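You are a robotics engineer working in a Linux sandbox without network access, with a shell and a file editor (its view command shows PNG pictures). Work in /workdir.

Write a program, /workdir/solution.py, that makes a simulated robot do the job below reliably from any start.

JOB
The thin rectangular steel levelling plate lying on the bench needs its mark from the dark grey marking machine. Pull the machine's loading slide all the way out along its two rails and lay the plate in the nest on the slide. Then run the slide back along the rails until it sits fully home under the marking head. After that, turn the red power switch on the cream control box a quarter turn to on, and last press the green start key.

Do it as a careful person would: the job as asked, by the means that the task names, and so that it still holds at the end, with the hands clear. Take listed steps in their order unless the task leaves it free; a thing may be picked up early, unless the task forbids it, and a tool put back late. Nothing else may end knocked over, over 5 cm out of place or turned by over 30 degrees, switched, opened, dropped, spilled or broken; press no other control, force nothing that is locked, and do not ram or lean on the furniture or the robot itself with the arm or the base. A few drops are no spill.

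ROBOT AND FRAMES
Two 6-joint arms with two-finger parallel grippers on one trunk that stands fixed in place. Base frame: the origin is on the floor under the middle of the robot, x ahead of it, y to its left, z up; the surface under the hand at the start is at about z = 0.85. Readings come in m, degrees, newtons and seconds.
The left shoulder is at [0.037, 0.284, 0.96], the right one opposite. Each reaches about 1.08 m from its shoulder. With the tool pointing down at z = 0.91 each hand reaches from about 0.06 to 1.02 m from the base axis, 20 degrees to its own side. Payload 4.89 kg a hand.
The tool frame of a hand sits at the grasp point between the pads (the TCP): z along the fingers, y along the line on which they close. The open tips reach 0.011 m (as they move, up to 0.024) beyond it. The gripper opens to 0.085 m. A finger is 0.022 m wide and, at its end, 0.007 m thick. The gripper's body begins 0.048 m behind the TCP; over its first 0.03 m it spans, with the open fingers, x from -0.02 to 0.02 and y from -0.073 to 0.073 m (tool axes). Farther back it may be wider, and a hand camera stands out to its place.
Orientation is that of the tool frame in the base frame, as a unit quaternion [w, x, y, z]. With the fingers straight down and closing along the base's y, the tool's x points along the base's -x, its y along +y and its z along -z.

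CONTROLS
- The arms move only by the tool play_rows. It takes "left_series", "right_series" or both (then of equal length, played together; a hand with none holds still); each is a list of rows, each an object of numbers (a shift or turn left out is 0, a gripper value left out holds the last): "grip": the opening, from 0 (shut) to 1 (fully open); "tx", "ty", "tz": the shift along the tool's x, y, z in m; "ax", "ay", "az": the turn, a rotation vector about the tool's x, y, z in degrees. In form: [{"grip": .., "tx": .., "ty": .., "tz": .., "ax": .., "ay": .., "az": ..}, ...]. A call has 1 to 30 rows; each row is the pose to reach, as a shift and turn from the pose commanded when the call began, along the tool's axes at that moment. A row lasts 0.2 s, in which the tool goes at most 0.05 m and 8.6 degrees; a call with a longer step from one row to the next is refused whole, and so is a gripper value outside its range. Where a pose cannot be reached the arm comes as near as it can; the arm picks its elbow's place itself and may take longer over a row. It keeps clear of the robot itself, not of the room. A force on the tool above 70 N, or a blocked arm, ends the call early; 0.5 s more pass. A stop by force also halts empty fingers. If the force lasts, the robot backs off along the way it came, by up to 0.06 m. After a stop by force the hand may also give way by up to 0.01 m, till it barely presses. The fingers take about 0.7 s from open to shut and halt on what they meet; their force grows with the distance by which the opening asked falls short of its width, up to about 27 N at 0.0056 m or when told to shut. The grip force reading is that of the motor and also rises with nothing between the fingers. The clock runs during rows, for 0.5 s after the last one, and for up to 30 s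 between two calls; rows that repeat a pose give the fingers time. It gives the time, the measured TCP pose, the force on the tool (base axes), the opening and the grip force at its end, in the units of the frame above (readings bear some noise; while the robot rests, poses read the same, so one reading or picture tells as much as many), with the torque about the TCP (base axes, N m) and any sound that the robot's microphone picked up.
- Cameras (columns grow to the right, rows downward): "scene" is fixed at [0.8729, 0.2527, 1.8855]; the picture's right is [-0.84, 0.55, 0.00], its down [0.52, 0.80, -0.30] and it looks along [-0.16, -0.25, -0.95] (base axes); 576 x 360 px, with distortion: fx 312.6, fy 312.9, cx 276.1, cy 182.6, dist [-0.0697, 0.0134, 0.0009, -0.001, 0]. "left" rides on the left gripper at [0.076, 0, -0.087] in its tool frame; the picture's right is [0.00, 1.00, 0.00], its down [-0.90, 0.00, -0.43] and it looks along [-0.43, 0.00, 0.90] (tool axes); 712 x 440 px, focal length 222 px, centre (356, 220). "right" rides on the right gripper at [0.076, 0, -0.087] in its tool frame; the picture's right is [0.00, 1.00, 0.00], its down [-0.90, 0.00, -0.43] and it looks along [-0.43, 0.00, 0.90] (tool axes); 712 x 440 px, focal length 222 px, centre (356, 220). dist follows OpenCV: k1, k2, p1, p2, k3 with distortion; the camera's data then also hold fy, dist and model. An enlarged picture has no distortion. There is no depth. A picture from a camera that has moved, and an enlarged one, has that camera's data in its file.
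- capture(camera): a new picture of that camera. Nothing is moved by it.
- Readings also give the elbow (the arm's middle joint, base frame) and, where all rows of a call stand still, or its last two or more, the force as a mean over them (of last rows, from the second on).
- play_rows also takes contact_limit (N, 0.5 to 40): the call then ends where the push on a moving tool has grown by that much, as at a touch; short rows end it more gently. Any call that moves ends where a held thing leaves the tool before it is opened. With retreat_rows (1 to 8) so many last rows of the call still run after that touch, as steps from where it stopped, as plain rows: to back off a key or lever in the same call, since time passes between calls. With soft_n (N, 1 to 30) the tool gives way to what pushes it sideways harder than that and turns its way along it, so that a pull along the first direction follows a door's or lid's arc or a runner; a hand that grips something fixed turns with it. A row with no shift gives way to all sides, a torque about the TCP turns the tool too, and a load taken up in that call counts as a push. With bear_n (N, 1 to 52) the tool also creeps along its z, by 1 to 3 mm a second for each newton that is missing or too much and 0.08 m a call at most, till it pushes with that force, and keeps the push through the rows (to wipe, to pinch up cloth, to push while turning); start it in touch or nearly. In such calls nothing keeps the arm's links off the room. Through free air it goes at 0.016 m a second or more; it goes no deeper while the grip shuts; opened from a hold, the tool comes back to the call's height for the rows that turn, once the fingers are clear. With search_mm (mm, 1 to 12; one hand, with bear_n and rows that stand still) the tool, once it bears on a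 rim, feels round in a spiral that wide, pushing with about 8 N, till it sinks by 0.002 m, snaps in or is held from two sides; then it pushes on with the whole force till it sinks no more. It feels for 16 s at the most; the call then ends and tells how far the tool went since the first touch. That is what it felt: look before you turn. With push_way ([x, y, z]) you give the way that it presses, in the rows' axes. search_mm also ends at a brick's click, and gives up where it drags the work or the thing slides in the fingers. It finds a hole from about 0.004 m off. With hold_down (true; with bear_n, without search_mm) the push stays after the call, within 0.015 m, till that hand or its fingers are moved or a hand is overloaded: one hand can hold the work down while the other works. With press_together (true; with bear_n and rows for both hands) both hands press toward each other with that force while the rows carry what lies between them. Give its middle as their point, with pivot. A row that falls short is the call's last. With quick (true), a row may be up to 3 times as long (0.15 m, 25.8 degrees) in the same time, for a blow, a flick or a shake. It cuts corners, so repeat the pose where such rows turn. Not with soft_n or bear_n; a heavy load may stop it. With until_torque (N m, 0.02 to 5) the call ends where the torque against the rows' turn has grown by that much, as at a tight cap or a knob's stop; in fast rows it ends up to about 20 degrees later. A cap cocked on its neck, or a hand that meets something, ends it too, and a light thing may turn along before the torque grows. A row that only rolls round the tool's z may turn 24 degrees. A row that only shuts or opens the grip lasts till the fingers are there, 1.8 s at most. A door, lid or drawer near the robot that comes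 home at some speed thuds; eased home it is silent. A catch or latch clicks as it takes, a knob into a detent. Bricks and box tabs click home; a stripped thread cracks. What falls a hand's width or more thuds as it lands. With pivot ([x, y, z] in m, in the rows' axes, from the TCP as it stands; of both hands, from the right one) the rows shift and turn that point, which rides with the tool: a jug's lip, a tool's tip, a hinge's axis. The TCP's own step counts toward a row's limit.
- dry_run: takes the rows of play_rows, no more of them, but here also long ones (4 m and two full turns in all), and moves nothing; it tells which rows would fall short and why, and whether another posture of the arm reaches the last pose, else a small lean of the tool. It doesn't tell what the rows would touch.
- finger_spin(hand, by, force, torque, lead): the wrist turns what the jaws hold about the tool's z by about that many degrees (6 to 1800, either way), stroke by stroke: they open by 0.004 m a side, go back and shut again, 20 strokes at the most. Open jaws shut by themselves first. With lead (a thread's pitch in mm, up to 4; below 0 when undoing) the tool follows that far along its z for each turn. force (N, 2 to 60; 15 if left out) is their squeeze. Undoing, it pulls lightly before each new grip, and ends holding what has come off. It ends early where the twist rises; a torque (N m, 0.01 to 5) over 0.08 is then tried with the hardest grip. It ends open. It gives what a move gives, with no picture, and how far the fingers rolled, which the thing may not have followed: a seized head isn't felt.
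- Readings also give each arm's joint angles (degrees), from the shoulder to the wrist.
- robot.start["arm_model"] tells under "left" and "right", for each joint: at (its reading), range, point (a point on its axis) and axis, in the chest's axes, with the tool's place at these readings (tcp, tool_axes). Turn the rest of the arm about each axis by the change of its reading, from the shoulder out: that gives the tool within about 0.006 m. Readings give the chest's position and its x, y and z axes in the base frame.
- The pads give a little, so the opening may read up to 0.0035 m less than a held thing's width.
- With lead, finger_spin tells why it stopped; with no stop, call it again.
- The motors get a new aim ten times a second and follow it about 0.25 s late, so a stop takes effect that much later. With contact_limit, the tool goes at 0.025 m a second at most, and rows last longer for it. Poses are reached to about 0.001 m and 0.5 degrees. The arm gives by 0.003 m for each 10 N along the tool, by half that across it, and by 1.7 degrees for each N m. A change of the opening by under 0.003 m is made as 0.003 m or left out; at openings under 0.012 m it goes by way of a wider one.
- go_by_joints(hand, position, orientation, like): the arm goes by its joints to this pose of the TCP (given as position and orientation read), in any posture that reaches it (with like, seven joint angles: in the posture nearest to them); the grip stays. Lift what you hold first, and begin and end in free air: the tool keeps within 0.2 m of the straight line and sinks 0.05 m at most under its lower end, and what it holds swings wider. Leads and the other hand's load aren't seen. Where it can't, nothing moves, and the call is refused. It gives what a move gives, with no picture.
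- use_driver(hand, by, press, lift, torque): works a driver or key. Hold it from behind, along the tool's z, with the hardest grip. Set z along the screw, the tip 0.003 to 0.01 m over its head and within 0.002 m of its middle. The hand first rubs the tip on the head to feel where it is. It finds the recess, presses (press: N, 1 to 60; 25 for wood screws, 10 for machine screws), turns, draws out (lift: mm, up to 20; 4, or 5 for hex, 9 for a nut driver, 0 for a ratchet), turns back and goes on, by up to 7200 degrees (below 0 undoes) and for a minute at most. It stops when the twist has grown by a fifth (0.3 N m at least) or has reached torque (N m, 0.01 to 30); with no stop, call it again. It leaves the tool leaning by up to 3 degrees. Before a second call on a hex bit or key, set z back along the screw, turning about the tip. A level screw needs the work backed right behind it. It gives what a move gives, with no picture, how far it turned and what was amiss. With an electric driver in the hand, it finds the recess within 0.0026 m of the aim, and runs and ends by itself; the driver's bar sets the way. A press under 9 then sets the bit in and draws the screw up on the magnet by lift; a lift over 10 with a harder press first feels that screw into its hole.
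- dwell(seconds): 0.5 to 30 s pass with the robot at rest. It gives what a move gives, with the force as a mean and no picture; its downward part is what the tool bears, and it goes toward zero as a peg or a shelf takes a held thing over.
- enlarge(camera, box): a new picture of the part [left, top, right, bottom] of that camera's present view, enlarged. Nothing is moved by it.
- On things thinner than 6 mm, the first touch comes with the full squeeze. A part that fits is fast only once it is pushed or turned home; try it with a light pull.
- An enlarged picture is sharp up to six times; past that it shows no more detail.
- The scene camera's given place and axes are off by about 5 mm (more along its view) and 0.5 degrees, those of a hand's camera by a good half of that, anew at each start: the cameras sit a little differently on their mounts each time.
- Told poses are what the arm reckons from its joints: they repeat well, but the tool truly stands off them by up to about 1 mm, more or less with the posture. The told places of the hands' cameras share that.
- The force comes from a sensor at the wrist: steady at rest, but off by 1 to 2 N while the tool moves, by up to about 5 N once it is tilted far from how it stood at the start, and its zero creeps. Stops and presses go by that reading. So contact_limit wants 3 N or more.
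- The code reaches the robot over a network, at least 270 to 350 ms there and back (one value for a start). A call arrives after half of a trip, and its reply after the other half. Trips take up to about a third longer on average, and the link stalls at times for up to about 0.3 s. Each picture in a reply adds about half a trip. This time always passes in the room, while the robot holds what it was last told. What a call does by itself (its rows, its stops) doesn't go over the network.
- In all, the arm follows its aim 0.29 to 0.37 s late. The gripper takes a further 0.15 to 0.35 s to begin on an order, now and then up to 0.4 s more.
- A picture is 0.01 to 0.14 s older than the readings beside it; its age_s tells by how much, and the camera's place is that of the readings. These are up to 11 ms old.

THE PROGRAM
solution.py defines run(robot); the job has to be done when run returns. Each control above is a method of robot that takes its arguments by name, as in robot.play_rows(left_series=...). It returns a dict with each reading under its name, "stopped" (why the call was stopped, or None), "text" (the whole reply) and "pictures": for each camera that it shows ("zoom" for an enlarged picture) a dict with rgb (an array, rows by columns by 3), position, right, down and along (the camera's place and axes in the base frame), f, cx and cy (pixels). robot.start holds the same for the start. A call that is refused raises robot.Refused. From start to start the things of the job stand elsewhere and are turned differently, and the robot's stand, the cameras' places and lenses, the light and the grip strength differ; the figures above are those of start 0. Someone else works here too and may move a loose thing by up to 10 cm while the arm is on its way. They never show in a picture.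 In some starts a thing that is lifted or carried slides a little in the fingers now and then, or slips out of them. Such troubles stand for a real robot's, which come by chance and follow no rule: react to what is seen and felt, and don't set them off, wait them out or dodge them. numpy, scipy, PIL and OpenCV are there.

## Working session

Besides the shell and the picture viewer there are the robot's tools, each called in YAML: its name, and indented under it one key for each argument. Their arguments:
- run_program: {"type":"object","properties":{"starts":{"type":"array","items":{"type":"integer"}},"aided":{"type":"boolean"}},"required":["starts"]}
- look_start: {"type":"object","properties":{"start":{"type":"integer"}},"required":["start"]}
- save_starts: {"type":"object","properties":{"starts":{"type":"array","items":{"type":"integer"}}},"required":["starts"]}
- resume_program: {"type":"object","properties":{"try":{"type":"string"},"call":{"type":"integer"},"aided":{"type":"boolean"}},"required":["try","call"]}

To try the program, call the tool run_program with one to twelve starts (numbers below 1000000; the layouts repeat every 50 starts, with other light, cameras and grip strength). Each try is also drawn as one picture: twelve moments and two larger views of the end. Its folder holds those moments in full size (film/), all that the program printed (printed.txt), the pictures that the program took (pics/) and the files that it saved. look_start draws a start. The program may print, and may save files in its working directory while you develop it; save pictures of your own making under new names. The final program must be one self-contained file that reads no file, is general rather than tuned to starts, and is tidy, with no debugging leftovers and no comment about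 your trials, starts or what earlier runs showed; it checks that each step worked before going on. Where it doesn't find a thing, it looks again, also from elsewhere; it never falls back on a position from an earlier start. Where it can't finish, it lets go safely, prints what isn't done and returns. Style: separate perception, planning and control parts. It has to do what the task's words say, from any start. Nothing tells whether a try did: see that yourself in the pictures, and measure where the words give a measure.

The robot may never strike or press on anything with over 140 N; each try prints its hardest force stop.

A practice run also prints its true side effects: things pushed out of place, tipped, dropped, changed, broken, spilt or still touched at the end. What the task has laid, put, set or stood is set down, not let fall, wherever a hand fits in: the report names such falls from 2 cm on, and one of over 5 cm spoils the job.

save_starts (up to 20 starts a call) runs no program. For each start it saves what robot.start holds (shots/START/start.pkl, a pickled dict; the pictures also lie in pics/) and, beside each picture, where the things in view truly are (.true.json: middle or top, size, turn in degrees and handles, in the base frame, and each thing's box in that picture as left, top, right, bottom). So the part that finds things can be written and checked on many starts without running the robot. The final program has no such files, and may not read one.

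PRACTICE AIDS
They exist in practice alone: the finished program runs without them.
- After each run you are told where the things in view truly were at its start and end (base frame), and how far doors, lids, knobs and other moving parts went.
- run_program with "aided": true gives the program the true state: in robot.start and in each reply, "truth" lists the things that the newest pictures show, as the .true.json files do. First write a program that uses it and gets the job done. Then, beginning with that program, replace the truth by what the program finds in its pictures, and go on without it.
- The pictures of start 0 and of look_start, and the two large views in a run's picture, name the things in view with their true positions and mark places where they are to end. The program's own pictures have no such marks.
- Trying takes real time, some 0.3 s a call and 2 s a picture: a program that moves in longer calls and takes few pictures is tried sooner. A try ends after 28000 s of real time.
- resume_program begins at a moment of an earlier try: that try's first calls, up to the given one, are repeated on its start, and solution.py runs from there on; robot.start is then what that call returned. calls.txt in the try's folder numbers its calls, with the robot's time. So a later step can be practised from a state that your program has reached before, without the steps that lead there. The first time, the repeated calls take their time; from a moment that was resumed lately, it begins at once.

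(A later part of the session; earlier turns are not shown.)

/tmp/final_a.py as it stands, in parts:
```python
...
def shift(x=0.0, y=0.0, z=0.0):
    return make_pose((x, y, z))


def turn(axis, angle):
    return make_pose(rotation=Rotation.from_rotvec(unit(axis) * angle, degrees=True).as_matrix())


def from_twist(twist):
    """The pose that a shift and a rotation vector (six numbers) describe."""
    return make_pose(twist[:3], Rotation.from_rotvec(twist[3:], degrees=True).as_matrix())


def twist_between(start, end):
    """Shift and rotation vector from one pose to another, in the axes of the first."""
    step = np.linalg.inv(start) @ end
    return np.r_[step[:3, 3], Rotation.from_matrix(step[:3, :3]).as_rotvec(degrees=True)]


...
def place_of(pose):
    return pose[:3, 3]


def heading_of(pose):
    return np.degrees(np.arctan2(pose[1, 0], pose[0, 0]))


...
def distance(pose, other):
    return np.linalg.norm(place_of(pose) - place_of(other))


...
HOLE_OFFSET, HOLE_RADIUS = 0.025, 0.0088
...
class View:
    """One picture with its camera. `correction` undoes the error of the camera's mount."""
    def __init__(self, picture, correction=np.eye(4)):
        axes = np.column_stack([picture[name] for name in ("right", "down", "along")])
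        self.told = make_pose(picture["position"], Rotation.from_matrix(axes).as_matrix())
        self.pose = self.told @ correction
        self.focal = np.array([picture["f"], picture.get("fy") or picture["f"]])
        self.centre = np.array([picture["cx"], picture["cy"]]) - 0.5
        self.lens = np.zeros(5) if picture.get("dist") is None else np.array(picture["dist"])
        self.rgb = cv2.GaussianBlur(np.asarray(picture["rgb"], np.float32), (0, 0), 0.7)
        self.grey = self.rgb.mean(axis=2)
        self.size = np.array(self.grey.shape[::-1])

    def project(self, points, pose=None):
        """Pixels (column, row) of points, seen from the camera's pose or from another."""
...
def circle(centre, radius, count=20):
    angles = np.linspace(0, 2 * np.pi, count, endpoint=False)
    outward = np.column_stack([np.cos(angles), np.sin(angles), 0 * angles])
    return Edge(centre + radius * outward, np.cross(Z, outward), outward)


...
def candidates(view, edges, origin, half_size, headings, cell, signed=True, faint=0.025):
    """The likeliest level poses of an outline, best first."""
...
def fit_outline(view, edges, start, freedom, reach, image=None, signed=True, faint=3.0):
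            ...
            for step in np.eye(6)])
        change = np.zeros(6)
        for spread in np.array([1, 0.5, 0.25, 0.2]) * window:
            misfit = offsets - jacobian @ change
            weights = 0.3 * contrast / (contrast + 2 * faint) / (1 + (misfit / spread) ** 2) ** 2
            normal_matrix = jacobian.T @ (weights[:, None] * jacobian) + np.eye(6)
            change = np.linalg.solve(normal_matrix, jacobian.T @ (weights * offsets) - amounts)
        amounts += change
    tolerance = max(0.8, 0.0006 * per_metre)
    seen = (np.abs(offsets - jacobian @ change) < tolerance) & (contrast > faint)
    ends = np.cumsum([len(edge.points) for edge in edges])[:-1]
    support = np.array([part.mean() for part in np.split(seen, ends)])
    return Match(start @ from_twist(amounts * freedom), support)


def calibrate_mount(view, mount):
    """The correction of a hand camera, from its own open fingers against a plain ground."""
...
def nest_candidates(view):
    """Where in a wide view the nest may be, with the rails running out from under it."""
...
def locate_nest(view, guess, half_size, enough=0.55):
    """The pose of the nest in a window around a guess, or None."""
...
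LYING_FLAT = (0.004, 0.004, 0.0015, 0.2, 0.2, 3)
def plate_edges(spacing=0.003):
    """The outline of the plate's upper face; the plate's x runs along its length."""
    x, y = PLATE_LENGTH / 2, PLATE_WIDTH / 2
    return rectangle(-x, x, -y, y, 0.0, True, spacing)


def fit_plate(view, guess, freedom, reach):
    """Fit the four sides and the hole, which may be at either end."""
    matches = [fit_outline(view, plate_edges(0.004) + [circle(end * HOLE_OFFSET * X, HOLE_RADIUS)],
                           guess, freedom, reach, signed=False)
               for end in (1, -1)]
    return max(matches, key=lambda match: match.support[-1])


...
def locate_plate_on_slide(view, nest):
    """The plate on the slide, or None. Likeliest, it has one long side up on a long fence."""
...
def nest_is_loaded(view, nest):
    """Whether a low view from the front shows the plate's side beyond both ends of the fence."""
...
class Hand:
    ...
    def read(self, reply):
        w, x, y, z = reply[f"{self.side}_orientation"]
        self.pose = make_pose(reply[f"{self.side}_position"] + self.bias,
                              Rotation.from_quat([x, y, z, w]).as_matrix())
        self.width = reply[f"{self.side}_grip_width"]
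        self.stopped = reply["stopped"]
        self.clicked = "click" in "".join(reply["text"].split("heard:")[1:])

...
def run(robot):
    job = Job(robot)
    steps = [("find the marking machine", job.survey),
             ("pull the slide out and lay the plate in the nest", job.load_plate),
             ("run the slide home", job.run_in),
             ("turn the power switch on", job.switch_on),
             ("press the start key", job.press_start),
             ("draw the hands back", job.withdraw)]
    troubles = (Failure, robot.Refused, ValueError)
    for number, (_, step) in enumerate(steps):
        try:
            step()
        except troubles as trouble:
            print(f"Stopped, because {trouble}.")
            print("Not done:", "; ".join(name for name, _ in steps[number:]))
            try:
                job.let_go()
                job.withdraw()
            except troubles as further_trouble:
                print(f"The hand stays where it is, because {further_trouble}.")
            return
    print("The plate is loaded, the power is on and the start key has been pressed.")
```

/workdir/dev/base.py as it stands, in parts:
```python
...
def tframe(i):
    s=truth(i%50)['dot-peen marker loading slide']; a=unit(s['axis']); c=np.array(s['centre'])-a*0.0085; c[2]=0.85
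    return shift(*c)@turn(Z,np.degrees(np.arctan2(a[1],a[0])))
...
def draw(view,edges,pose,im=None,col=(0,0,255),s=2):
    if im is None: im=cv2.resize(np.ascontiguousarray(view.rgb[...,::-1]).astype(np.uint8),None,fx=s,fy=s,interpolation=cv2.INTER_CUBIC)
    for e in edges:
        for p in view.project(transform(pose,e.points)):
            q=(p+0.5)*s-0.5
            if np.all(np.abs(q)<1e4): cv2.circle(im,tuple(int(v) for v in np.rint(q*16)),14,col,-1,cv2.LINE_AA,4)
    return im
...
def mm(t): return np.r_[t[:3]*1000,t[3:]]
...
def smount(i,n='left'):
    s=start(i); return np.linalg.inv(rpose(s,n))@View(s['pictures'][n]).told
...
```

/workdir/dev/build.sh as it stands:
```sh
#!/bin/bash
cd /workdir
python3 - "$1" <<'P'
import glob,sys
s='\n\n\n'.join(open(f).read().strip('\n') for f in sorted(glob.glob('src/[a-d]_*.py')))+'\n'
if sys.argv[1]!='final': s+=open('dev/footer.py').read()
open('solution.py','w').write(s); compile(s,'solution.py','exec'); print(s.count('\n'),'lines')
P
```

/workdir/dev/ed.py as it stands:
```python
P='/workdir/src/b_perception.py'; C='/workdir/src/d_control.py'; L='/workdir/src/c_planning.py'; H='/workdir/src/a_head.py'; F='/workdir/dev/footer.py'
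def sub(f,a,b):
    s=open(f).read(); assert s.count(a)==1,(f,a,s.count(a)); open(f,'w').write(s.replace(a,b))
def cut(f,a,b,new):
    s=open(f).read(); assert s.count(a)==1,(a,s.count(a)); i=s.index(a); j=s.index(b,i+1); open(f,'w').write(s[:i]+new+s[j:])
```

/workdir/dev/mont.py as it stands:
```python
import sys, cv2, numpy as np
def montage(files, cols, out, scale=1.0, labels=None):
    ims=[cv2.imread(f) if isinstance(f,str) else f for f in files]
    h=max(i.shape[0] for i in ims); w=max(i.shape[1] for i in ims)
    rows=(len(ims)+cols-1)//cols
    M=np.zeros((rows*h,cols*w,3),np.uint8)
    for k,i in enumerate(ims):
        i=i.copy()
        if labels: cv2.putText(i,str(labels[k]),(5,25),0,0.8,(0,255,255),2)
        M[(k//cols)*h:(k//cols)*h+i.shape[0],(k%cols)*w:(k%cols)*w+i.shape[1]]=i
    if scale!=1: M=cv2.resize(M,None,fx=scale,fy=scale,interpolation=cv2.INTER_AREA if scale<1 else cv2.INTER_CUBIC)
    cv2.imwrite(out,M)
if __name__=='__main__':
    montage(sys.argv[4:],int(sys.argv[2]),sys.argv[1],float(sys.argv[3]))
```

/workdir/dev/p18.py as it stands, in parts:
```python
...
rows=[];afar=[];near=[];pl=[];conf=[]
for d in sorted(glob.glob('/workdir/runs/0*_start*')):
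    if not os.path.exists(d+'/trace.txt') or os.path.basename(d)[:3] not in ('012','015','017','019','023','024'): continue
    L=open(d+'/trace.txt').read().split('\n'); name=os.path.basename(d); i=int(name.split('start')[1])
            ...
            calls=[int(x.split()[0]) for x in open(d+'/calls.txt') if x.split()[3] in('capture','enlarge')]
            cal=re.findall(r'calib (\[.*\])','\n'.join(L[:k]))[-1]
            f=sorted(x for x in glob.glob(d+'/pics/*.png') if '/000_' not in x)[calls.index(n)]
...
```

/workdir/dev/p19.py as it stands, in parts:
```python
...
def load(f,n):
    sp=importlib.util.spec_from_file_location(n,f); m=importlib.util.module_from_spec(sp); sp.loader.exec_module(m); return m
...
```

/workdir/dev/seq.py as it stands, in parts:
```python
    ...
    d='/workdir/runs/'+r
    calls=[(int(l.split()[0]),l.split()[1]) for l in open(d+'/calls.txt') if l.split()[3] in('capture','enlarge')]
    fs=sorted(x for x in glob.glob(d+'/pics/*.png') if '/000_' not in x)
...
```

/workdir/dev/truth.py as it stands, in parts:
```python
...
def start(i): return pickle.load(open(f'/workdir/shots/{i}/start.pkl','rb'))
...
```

View /workdir/dev/m1.png

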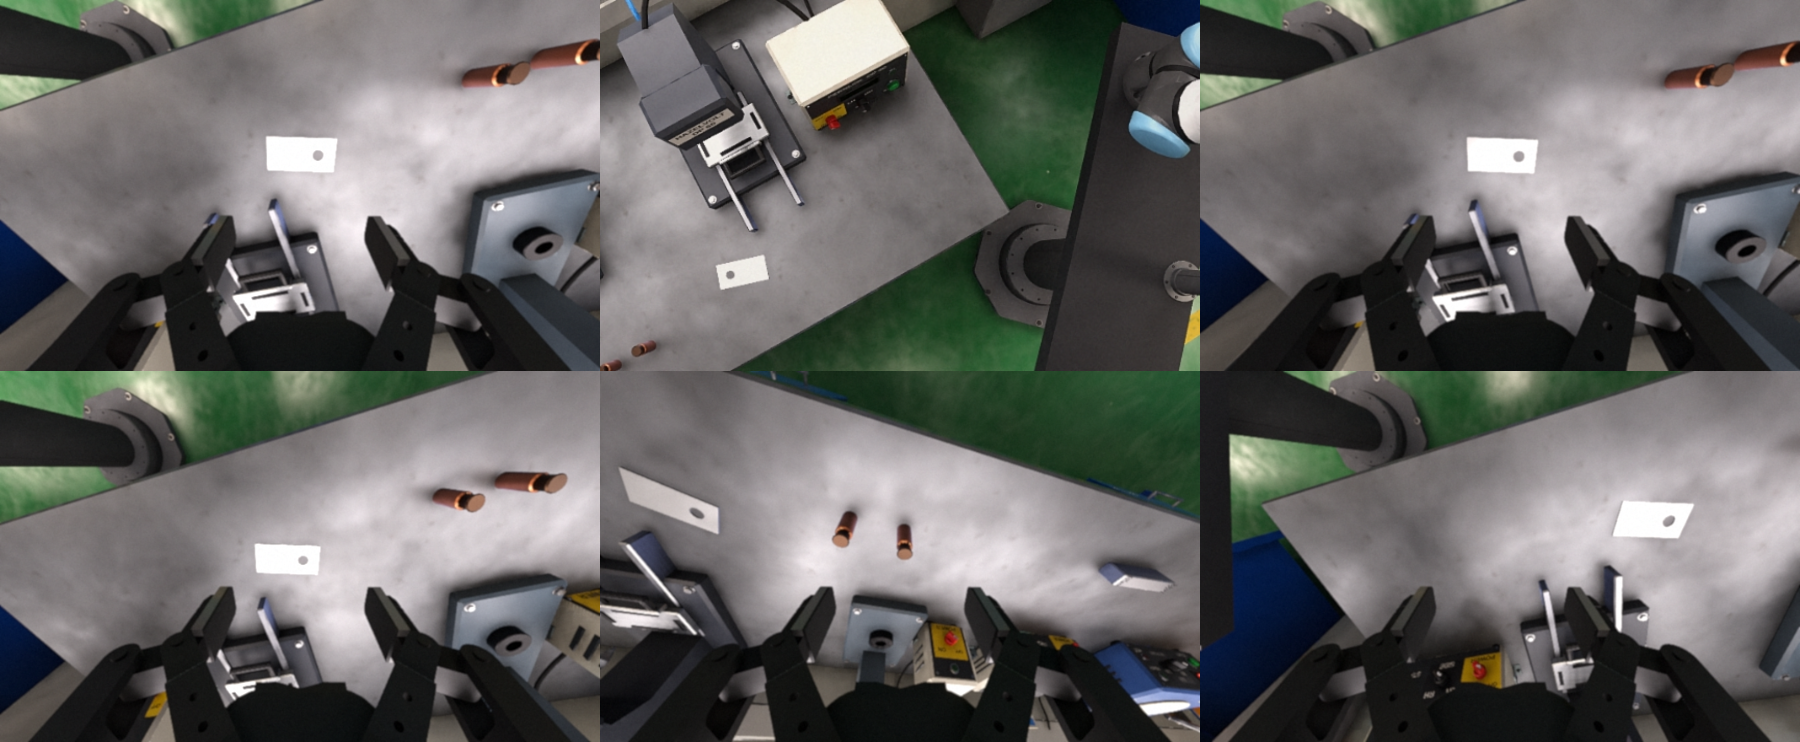

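```bash
cd /workdir/dev; cat > p20.py <<'E'
from base import *
d='/workdir/runs/029_start49'
def ld(f,corr=np.eye(4)):
    p=json.load(open(f[:-4]+'.json')); p['rgb']=cv2.imread(f)[...,::-1]; return View(p,corr)
def rp(f):
    return ld(f)
fs=sorted(x for x in glob.glob(d+'/pics/*.png') if '/000_' not in x)
mount=smount(0)
print(json.load(open(fs[4][:-4]+'.json')))
corr=calibrate_mount(ld(fs[2]),mount); print('corr',None if corr is None else mm(twist_between(np.eye(4),corr)))
T=shift(0.818,0.224,0.853)@turn(Z,28)
ims=[]
for k in (4,6,7,9):
    v=ld(fs[k],corr); spot=shift(0.818,0.224,0.853)
    rough=candidates(v,plate_edges(0.0045),spot,(0.2,0.2),np.arange(0,180,4),0.0015,signed=False)
    ms=[fit_plate(v,p,LYING_FLAT,2.5*0.0015) for p in rough]
    print(k,mm(twist_between(T,rough[0])),ms[0].support,ms[0].support.mean(),mm(twist_between(T,ms[0].pose)))
    e=plate_edges(0.004)+[circle(HOLE_OFFSET*X,HOLE_RADIUS),circle(-HOLE_OFFSET*X,HOLE_RADIUS)]
    im=draw(v,e,ms[0].pose,s=8); c=(v.project(place_of(T))*8).astype(int); ims.append(im[c[1]-250:c[1]+250,c[0]-450:c[0]+450])
cv2.imwrite('m1.png',np.vstack([np.hstack(ims[:2]),np.hstack(ims[2:])]))
E
python3 p20.py
```

```text
{'position': [0.7773, 0.2897, 1.1205], 'right': [0.8671, 0.498, 0.0045], 'down': [0.4478, -0.7836, 0.4307], 'along': [0.2181, -0.3715, -0.9025], 'f': 222.4, 'cx': 356.0, 'cy': 220.0, 'age_s': 0.044}
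corr [ 0.23  0.81 -0.31 -0.02 -0.02 -0.11]
4 [ 0.62 -2.03  0.    0.    0.   -0.  ] [0.32 1.   0.67 1.   0.25] 0.6473333333333333 [ 0.59 -1.32  0.62 -0.01  0.    0.4 ]
6 [ 0.62 -2.03  0.    0.    0.   -0.  ] [0.96 0.96 1.   1.   0.4 ] 0.8640000000000001 [ 0.4  -1.31  0.74 -0.01  0.    0.09]
7 [ 0.62 -2.03  0.    0.    0.   -0.  ] [0.4  0.8  0.67 0.58 0.2 ] 0.53 [ 0.21 -1.28  0.48 -0.01  0.    0.2 ]
9 [ 0.62 -2.03  0.    0.    0.   -0.  ] [0.76 1.   1.   1.   0.55] 0.8619999999999999 [-0.22 -2.    0.43 -0.01 -0.01  0.13]
```

View /workdir/dev/m1.png

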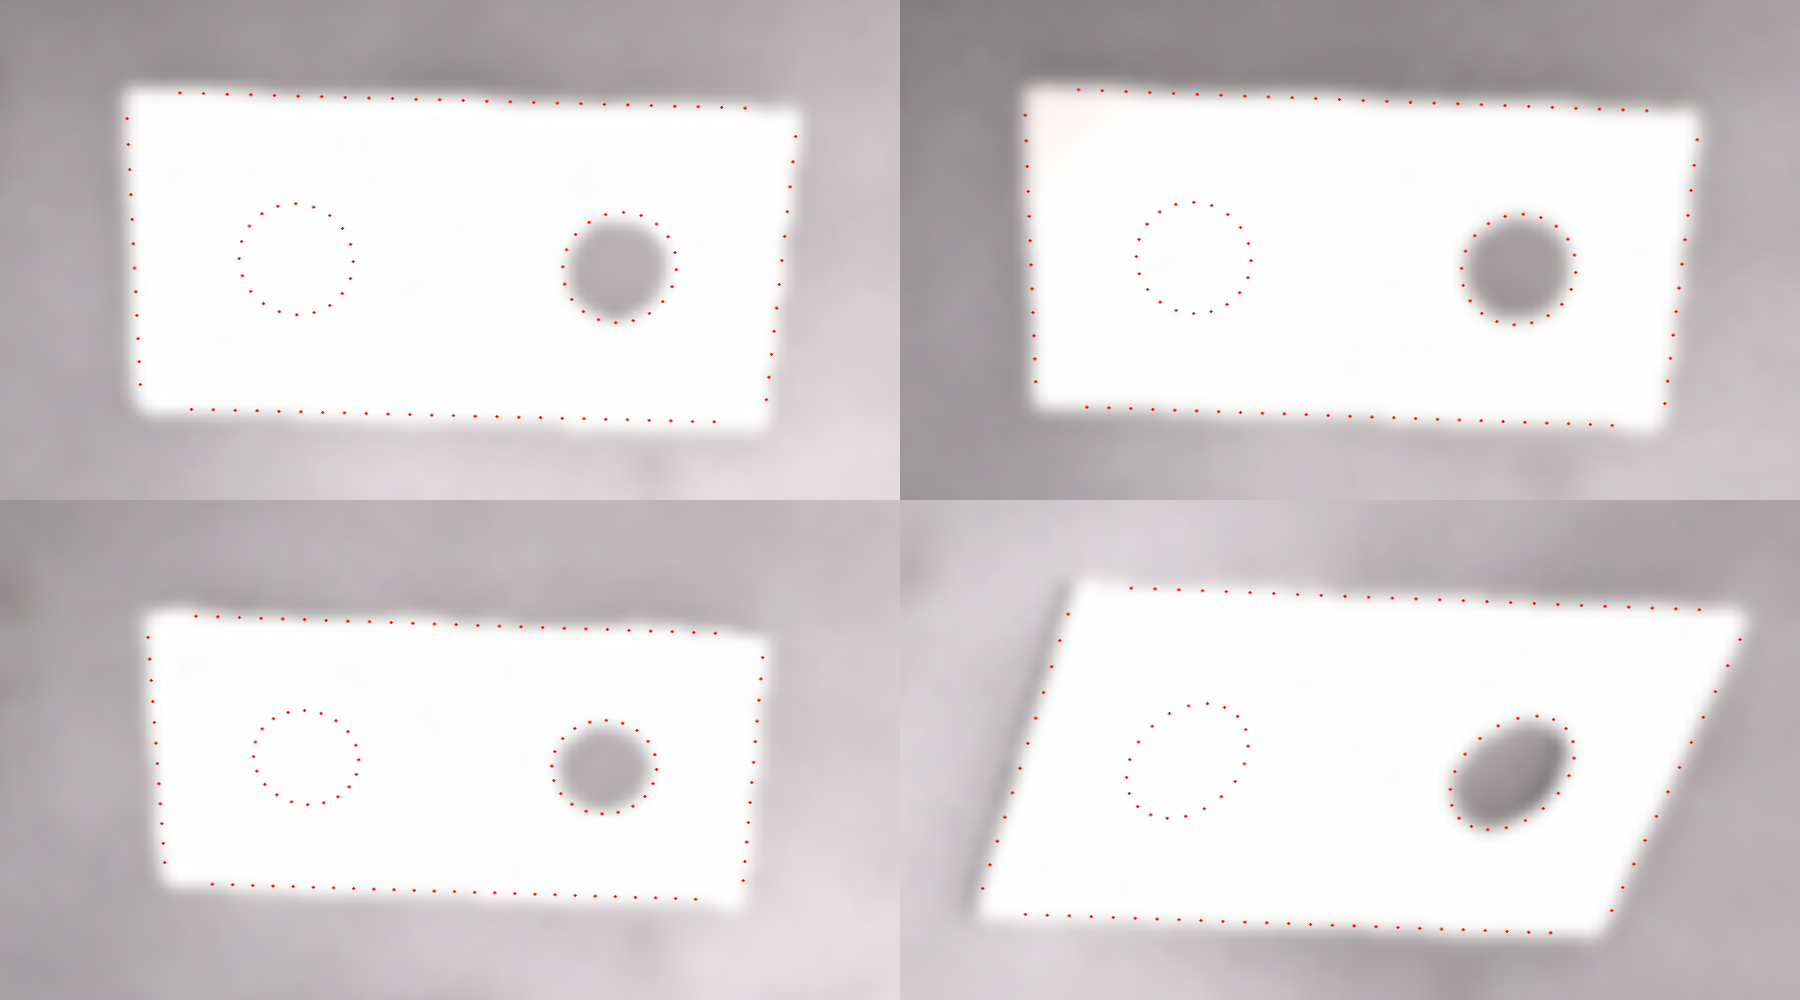

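```bash
cd /workdir/dev; cp -r ../src /tmp/src_final_a; python3 - <<'E'
from ed import *
sub(P,'''        self.size = np.array(self.grey.shape[::-1])
''','''        self.size = np.array(self.grey.shape[::-1])
        self.glare = cv2.dilate(np.float32(self.grey > 245), np.ones((7, 7)))
''')
sub(P,'''    tolerance = max(0.8, 0.0006 * per_metre)
''','''    # Blown-out white bleeds over an edge by about a pixel.
    bleed = map_coordinates(view.glare, pixels.T[::-1], order=0)
    tolerance = np.maximum(0.8 + bleed, 0.0006 * per_metre)
''')
E
python3 p20.py | tail -4
cd ..; dev/build.sh final; cp solution.py /tmp/cand_b.py; cp /tmp/final_a.py solution.py
cat > dev/p21.py <<'E'
import sys,re,glob,json,os,importlib.util,numpy as np,cv2,pickle
def load(f,n):
    sp=importlib.util.spec_from_file_location(n,f); m=importlib.util.module_from_spec(sp); sp.loader.exec_module(m); return m
old=load('/tmp/final_a.py','o'); new=load('/tmp/cand_b.py','n')
part=int(sys.argv[1]); out=[]
for d in sorted(glob.glob('/workdir/runs/0*_start*'))[part::2]:
    if not os.path.exists(d+'/trace.txt') or int(os.path.basename(d)[:3])<12: continue
    L=open(d+'/trace.txt').read()
    calls=[int(x.split()[0]) for x in open(d+'/calls.txt') if x.split()[3] in('capture','enlarge')]
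    fs=sorted(x for x in glob.glob(d+'/pics/*.png') if '/000_' not in x)
    if len(fs)!=len(calls): continue
    for m in re.finditer(r'\[(\d+)\] capture (\w+) TRUE plate (\[.*?\]) yaw (\S+) tilt (\S+)',L):
        n=int(m[1]); 
        if n not in calls: continue
        f=fs[calls.index(n)]
        if m[2] not in f: continue
        p=json.load(open(f[:-4]+'.json')); p['rgb']=cv2.imread(f)[...,::-1]
        cal=re.findall(r'calib (\[.*\])',L[:m.start()])
        corr=old.from_twist(np.array(eval(cal[-1]))*[1e-3,1e-3,1e-3,1,1,1]) if cal and m[2]!='scene' else np.eye(4)
        c=np.array(eval(m[3])); flat=c[2]<0.854 and float(m[5])<2
        res=[]
        vo=old.View(p,corr); vn=new.View(p,corr)
        # two searches: one around the true plate, one around the picture's middle (false finds)
        ray=vo.pose[:3,2]; mid=vo.pose[:3,3]+ray*(0.853-vo.pose[2,3])/ray[2]
        for name,spot in (('true',c),('mid',mid)):
            if name=='true' and not flat: continue
            if name=='mid' and (m[2]=='scene' or flat and np.linalg.norm(mid[:2]-c[:2])<0.1): continue
            o=old.shift(*spot[:2],0.853); cell=0.0025 if m[2]=='scene' else 0.0015
            rough=old.candidates(vo,old.plate_edges(3*cell),o,(0.2,0.2),np.arange(0,180,4),cell,signed=False)
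            for k,r in enumerate(rough):
                a=old.fit_plate(vo,r,old.LYING_FLAT,2.5*cell); b=new.fit_plate(vn,r,old.LYING_FLAT,2.5*cell)
                err=np.linalg.norm(b.pose[:2,3]-c[:2]); dy=abs((old.heading_of(b.pose)-float(m[4])+90)%180-90)
                out.append((f[14:],m[2],name,k,flat,err,dy,a.support.mean(),a.support[-1],b.support.mean(),b.support[-1]))
pickle.dump(out,open(f'/tmp/p21_{part}.pkl','wb')); print(len(out))
E
cd dev; (timeout 560 python3 p21.py 0 > /tmp/a.txt 2>&1 &); timeout 560 python3 p21.py 1; sleep 15; cat /tmp/a.txt
```

```text
4 [ 0.62 -2.03  0.    0.    0.   -0.  ] [1. 1. 1. 1. 1.] 1.0 [ 0.59 -1.32  0.62 -0.01  0.    0.4 ]
6 [ 0.62 -2.03  0.    0.    0.   -0.  ] [1. 1. 1. 1. 1.] 1.0 [ 0.4  -1.31  0.74 -0.01  0.    0.09]
7 [ 0.62 -2.03  0.    0.    0.   -0.  ] [1. 1. 1. 1. 1.] 1.0 [ 0.21 -1.28  0.48 -0.01  0.    0.2 ]
9 [ 0.62 -2.03  0.    0.    0.   -0.  ] [1. 1. 1. 1. 1.] 1.0 [-0.22 -2.    0.43 -0.01 -0.01  0.13]
1515 lines
935
975
```

```bash
cd /workdir/dev; cat > p22.py <<'E'
import pickle,numpy as np
R=pickle.load(open('/tmp/p21_0.pkl','rb'))+pickle.load(open('/tmp/p21_1.pkl','rb'))
for cam in ('hand','scene'):
    S=[r for r in R if (r[1]=='scene')==(cam=='scene')]
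    tol=0.006 if cam=='hand' else 0.025
    good=[r for r in S if r[5]<tol and r[6]<5]; bad=[r for r in S if r not in good]
    hole=0.55 if cam=='hand' else 0
    pics={r[0] for r in S if r[2]=='true'}
    for name,(i,j) in (('old',(7,8)),('new',(9,10))):
        ok=lambda r:r[i]>0.72 and r[j]>=hole
        found={r[0] for r in good if ok(r) and r[2]=='true'}
        print(cam,name,'pics',len(pics),'found',len(found),'false',sum(map(ok,bad)),'of',len(bad))
        best=[max([r for r in good if r[0]==p],key=lambda r:r[i]+r[j]) for p in pics if any(r[0]==p for r in good)]
        print('  lowest true mean',np.round(sorted(r[i] for r in best)[:8],2),'hole',np.round(sorted(r[j] for r in best)[:8],2))
        print('  highest false',[(round(float(r[i]),2),round(float(r[j]),2)) for r in sorted(bad,key=lambda r:-r[i]-(r[j] if hole else 0))[:6]])
    print('  missed',[p for p in pics if p not in found][:12])
    for r in bad:
        if ok(r): print('   FALSE',r)
E
python3 p22.py
```

```text
hand old pics 179 found 174 false 8 of 1190
  lowest true mean [0.81 0.82 0.87 0.9  0.9  0.92 0.92 0.92] hole [0.6  0.6  0.6  0.65 0.65 0.65 0.75 0.75]
  highest false [(1.0, 1.0), (1.0, 1.0), (0.99, 0.95), (0.99, 0.95), (0.99, 0.95), (0.94, 0.8)]
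hand new pics 179 found 174 false 8 of 1190
  lowest true mean [0.82 0.87 0.87 0.9  0.92 0.92 0.93 0.93] hole [0.6  0.6  0.6  0.65 0.65 0.75 0.75 0.8 ]
  highest false [(1.0, 1.0), (1.0, 1.0), (0.99, 0.95), (0.99, 0.95), (0.99, 0.95), (0.94, 0.8)]
  missed ['012_start6/pics/072_left.png', '016_start25/pics/059_left.png', '012_start10/pics/014_left.png', '016_start24/pics/059_left.png', '016_start27/pics/059_left.png']
   FALSE ('015_start12/pics/014_left.png', 'left', 'true', 1, True, np.float64(0.006576847793008602), np.float64(0.07156564608652616), np.float64(1.0), np.float64(1.0), np.float64(1.0), np.float64(1.0))
   FALSE ('015_start12/pics/014_left.png', 'left', 'mid', 3, True, np.float64(0.007119519136755787), np.float64(0.06221811806693722), np.float64(1.0), np.float64(1.0), np.float64(1.0), np.float64(1.0))
   FALSE ('015_start21/pics/014_left.png', 'left', 'true', 0, True, np.float64(0.006751929904251426), np.float64(0.12968285094069643), np.float64(0.99), np.float64(0.95), np.float64(0.99), np.float64(0.95))
   FALSE ('015_start21/pics/014_left.png', 'left', 'mid', 0, True, np.float64(0.0067247538569311874), np.float64(0.13833249415222326), np.float64(0.99), np.float64(0.95), np.float64(0.99), np.float64(0.95))
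   FALSE ('015_start21/pics/014_left.png', 'left', 'mid', 2, True, np.float64(0.009933138355359722), np.float64(0.11359779760795163), np.float64(0.99), np.float64(0.95), np.float64(0.99), np.float64(0.95))
   FALSE ('015_start21/pics/014_left.png', 'left', 'mid', 3, True, np.float64(0.006644467110464961), np.float64(4.622820747962294), np.float64(0.858), np.float64(0.85), np.float64(0.858), np.float64(0.85))
   FALSE ('012_start10/pics/014_left.png', 'left', 'true', 0, True, np.float64(0.006139054090225587), np.float64(1.638067953400423), np.float64(0.944), np.float64(0.8), np.float64(0.944), np.float64(0.8))
   FALSE ('015_start22/pics/015_left.png', 'left', 'true', 1, True, np.float64(0.21532150229105448), np.float64(3.393061512767133), np.float64(0.758), np.float64(0.55), np.float64(0.758), np.float64(0.55))
scene old pics 94 found 90 false 19 of 355
  lowest true mean [0.83 0.89 0.9  0.95 0.95 0.97 0.98 0.98] hole [0.45 0.75 0.85 0.85 0.9  0.9  0.95 1.  ]
  highest false [(0.9, 0.6), (0.9, 0.6), (0.87, 0.35), (0.86, 0.3), (0.82, 0.35), (0.81, 0.25)]
scene new pics 94 found 90 false 19 of 355
  lowest true mean [0.83 0.9  0.95 0.98 1.   1.   1.   1.  ] hole [0.85 0.9  1.   1.   1.   1.   1.   1.  ]
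  highest false [(0.9, 0.6), (0.9, 0.6), (0.87, 0.35), (0.86, 0.3), (0.82, 0.35), (0.81, 0.25)]
  missed ['016_start24/pics/053_scene.png', '016_start27/pics/053_scene.png', '017_start29/pics/052_scene.png', '016_start25/pics/053_scene.png']
   FALSE ('012_start1/pics/006_scene.png', 'scene', 'true', 1, True, np.float64(0.13843320710084756), np.float64(45.757530817876216), np.float64(0.8206666666666667), np.float64(0.35), np.float64(0.8206666666666667), np.float64(0.35))
   FALSE ('012_start11/pics/006_scene.png', 'scene', 'true', 4, True, np.float64(0.03517921927997155), np.float64(3.236161390401321), np.float64(0.7766666666666666), np.float64(0.45), np.float64(0.7766666666666666), np.float64(0.45))
   FALSE ('015_start23/pics/006_scene.png', 'scene', 'true', 0, True, np.float64(0.19378928542992502), np.float64(43.069190039504804), np.float64(0.8099999999999999), np.float64(0.25), np.float64(0.8099999999999999), np.float64(0.25))
   FALSE ('016_start28/pics/006_scene.png', 'scene', 'true', 1, True, np.float64(0.17892958880488846), np.float64(76.92289007990047), np.float64(0.776), np.float64(0.25), np.float64(0.776), np.float64(0.25))
   FALSE ('017_start25/pics/113_scene.png', 'scene', 'true', 1, True, np.float64(0.1398459143641151), np.float64(0.2518310431165105), np.float64(0.8), np.float64(0.2), np.float64(0.8), np.float64(0.2))
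   FALSE ('017_start29/pics/006_scene.png', 'scene', 'true', 1, True, np.float64(0.18652326583100196), np.float64(40.18433252598024), np.float64(0.9039999999999999), np.float64(0.6), np.float64(0.9039999999999999), np.float64(0.6))
   FALSE ('017_start29/pics/006_scene.png', 'scene', 'true', 3, True, np.float64(0.19706511172605923), np.float64(40.08009527366008), np.float64(0.7460000000000001), np.float64(0.45), np.float64(0.7460000000000001), np.float64(0.45))
   FALSE ('017_start29/pics/006_scene.png', 'scene', 'true', 4, True, np.float64(0.19956738135289342), np.float64(40.48321642141855), np.float64(0.7206666666666667), np.float64(0.35), np.float64(0.7206666666666667), np.float64(0.35))
   FALSE ('023_start103/pics/006_scene.png', 'scene', 'true', 1, True, np.float64(0.21783850081725573), np.float64(13.756799129883348), np.float64(0.8699999999999999), np.float64(0.35), np.float64(0.8699999999999999), np.float64(0.35))
   FALSE ('024_start119/pics/006_scene.png', 'scene', 'true', 1, True, np.float64(0.20361423951481988), np.float64(34.338878392904235), np.float64(0.742), np.float64(0.15), np.float64(0.742), np.float64(0.15))
   FALSE ('027_start153/pics/006_scene.png', 'scene', 'true', 1, True, np.float64(0.20653223642152646), np.float64(10.880950224007961), np.float64(0.8099999999999999), np.float64(0.25), np.float64(0.8099999999999999), np.float64(0.25))
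   FALSE ('027_start153/pics/006_scene.png', 'scene', 'true', 2, True, np.float64(0.19339338533361966), np.float64(13.419963724526099), np.float64(0.78), np.float64(0.3), np.float64(0.78), np.float64(0.3))
   FALSE ('027_start178/pics/006_scene.png', 'scene', 'true', 1, True, np.float64(0.17689041665633962), np.float64(76.93256026398691), np.float64(0.8), np.float64(0.2), np.float64(0.8), np.float64(0.2))
   FALSE ('016_start29/pics/006_scene.png', 'scene', 'true', 1, True, np.float64(0.18652326583100196), np.float64(40.18433252598024), np.float64(0.9039999999999999), np.float64(0.6), np.float64(0.9039999999999999), np.float64(0.6))
   FALSE ('016_start29/pics/006_scene.png', 'scene', 'true', 3, True, np.float64(0.19706511172605923), np.float64(40.08009527366008), np.float64(0.7460000000000001), np.float64(0.45), np.float64(0.7460000000000001), np.float64(0.45))
   FALSE ('016_start29/pics/006_scene.png', 'scene', 'true', 4, True, np.float64(0.19956738135289342), np.float64(40.48321642141855), np.float64(0.7206666666666667), np.float64(0.35), np.float64(0.7206666666666667), np.float64(0.35))
   FALSE ('017_start28/pics/006_scene.png', 'scene', 'true', 1, True, np.float64(0.17892958880488846), np.float64(76.92289007990047), np.float64(0.776), np.float64(0.25), np.float64(0.776), np.float64(0.25))
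   FALSE ('024_start107/pics/006_scene.png', 'scene', 'true', 4, True, np.float64(0.21066139491422467), np.float64(89.52075471347166), np.float64(0.7486666666666666), np.float64(0.4), np.float64(0.7486666666666666), np.float64(0.4))
   FALSE ('026_start129/pics/006_scene.png', 'scene', 'true', 1, True, np.float64(0.18612084809178578), np.float64(39.958799461907915), np.float64(0.86), np.float64(0.3), np.float64(0.86), np.float64(0.3))
```

```bash
cd /workdir/dev; cat > p23.py <<'E'
import sys,re,glob,json,os,importlib.util,numpy as np,cv2,pickle
from base import tframe,avail
def load(f,n):
    sp=importlib.util.spec_from_file_location(n,f); m=importlib.util.module_from_spec(sp); sp.loader.exec_module(m); return m
old=load('/tmp/final_a.py','o'); new=load('/tmp/cand_b.py','n')
def pic(f):
    p=json.load(open(f[:-4]+'.json')); p['rgb']=cv2.imread(f)[...,::-1]; return p
from collections import Counter
C=Counter()
for d in sorted(glob.glob('/workdir/runs/02[3467]_start*')):
    i=int(d.split('start')[1]); T=tframe(i)@old.shift(z=0.05)
    L=open(d+'/trace.txt').read(); cal=re.findall(r'calib (\[.*\])',L)
    if len(cal)!=1 or 'has been pressed' not in L: continue
    corr=old.from_twist(np.array(eval(cal[0]))*[1e-3,1e-3,1e-3,1,1,1])
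    fs=sorted(x for x in glob.glob(d+'/pics/*.png') if '/000_' not in x)
    calls=[int(x.split()[0]) for x in open(d+'/calls.txt') if x.split()[3] in('capture','enlarge')]
    byc=lambda n: fs[calls.index(int(n))]
    looks=re.findall(r'\[(\d+)\] enlarge (?:left|right) TRUE plate \[.*?, (\S+)\] yaw \S+ tilt (\S+) slide (\S+)\n\s*locate_nest',L)
    res={}
    for S in (old,new):
        r=[]
        g=S.nest_candidates(S.View(pic(fs[0])))[0] if S is old else g
        r.append(S.locate_nest(S.View(pic(fs[1])),g,(0.01,0.01),0.4))
        for n,z,tilt,sl in looks:
            v=S.View(pic(byc(n)),corr); nest=S.locate_nest(v,T@S.shift(float(sl)),(0.015,0.015)); r.append(nest)
            if nest is None: continue
            if float(sl)<0.01: C[S.__name__,'loaded?',float(z)>0.9,bool(S.nest_is_loaded(v,nest))]+=1
            else:
                p=S.locate_plate_on_slide(v,nest); r.append(p)
                C[S.__name__,'on slide?',0.9<float(z)<0.91,p is not None]+=1
        res[S]=r
    for k,(a,b) in enumerate(zip(res[old],res[new])):
        if (a is None)!=(b is None) or a is not None and old.distance(a,b)>0.0005: print(d,k,'differs',None if a is None or b is None else old.distance(a,b))
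        C['same']+=1
for k in sorted(C,key=str): print(k,C[k])
E
timeout 560 python3 p23.py
```

```text
/workdir/runs/024_start107 1 differs 0.0007263284280314286
/workdir/runs/027_start173 1 differs 0.0005250017404695229
('n', 'loaded?', False, False) 42
('n', 'loaded?', True, True) 41
('n', 'on slide?', False, False) 46
('n', 'on slide?', True, True) 41
('o', 'loaded?', False, False) 42
('o', 'loaded?', True, True) 41
('o', 'on slide?', False, False) 46
('o', 'on slide?', True, True) 41
same 298
```

```bash
cd /workdir; dev/build.sh final; diff /tmp/final_a.py solution.py; awk 'length>100' solution.py | wc -l; md5sum solution.py /tmp/cand_b.py
```

```text
1515 lines
167a168
>         self.glare = cv2.dilate(np.float32(self.grey > 245), np.ones((7, 7)))
342c343,345
<     tolerance = max(0.8, 0.0006 * per_metre)
---
>     # Blown-out white bleeds over an edge by about a pixel.
>     bleed = map_coordinates(view.glare, pixels.T[::-1], order=0)
>     tolerance = np.maximum(0.8 + bleed, 0.0006 * per_metre)
0
d62fc447592324a24dca4692360feaa8  solution.py
d62fc447592324a24dca4692360feaa8  /tmp/cand_b.py
```

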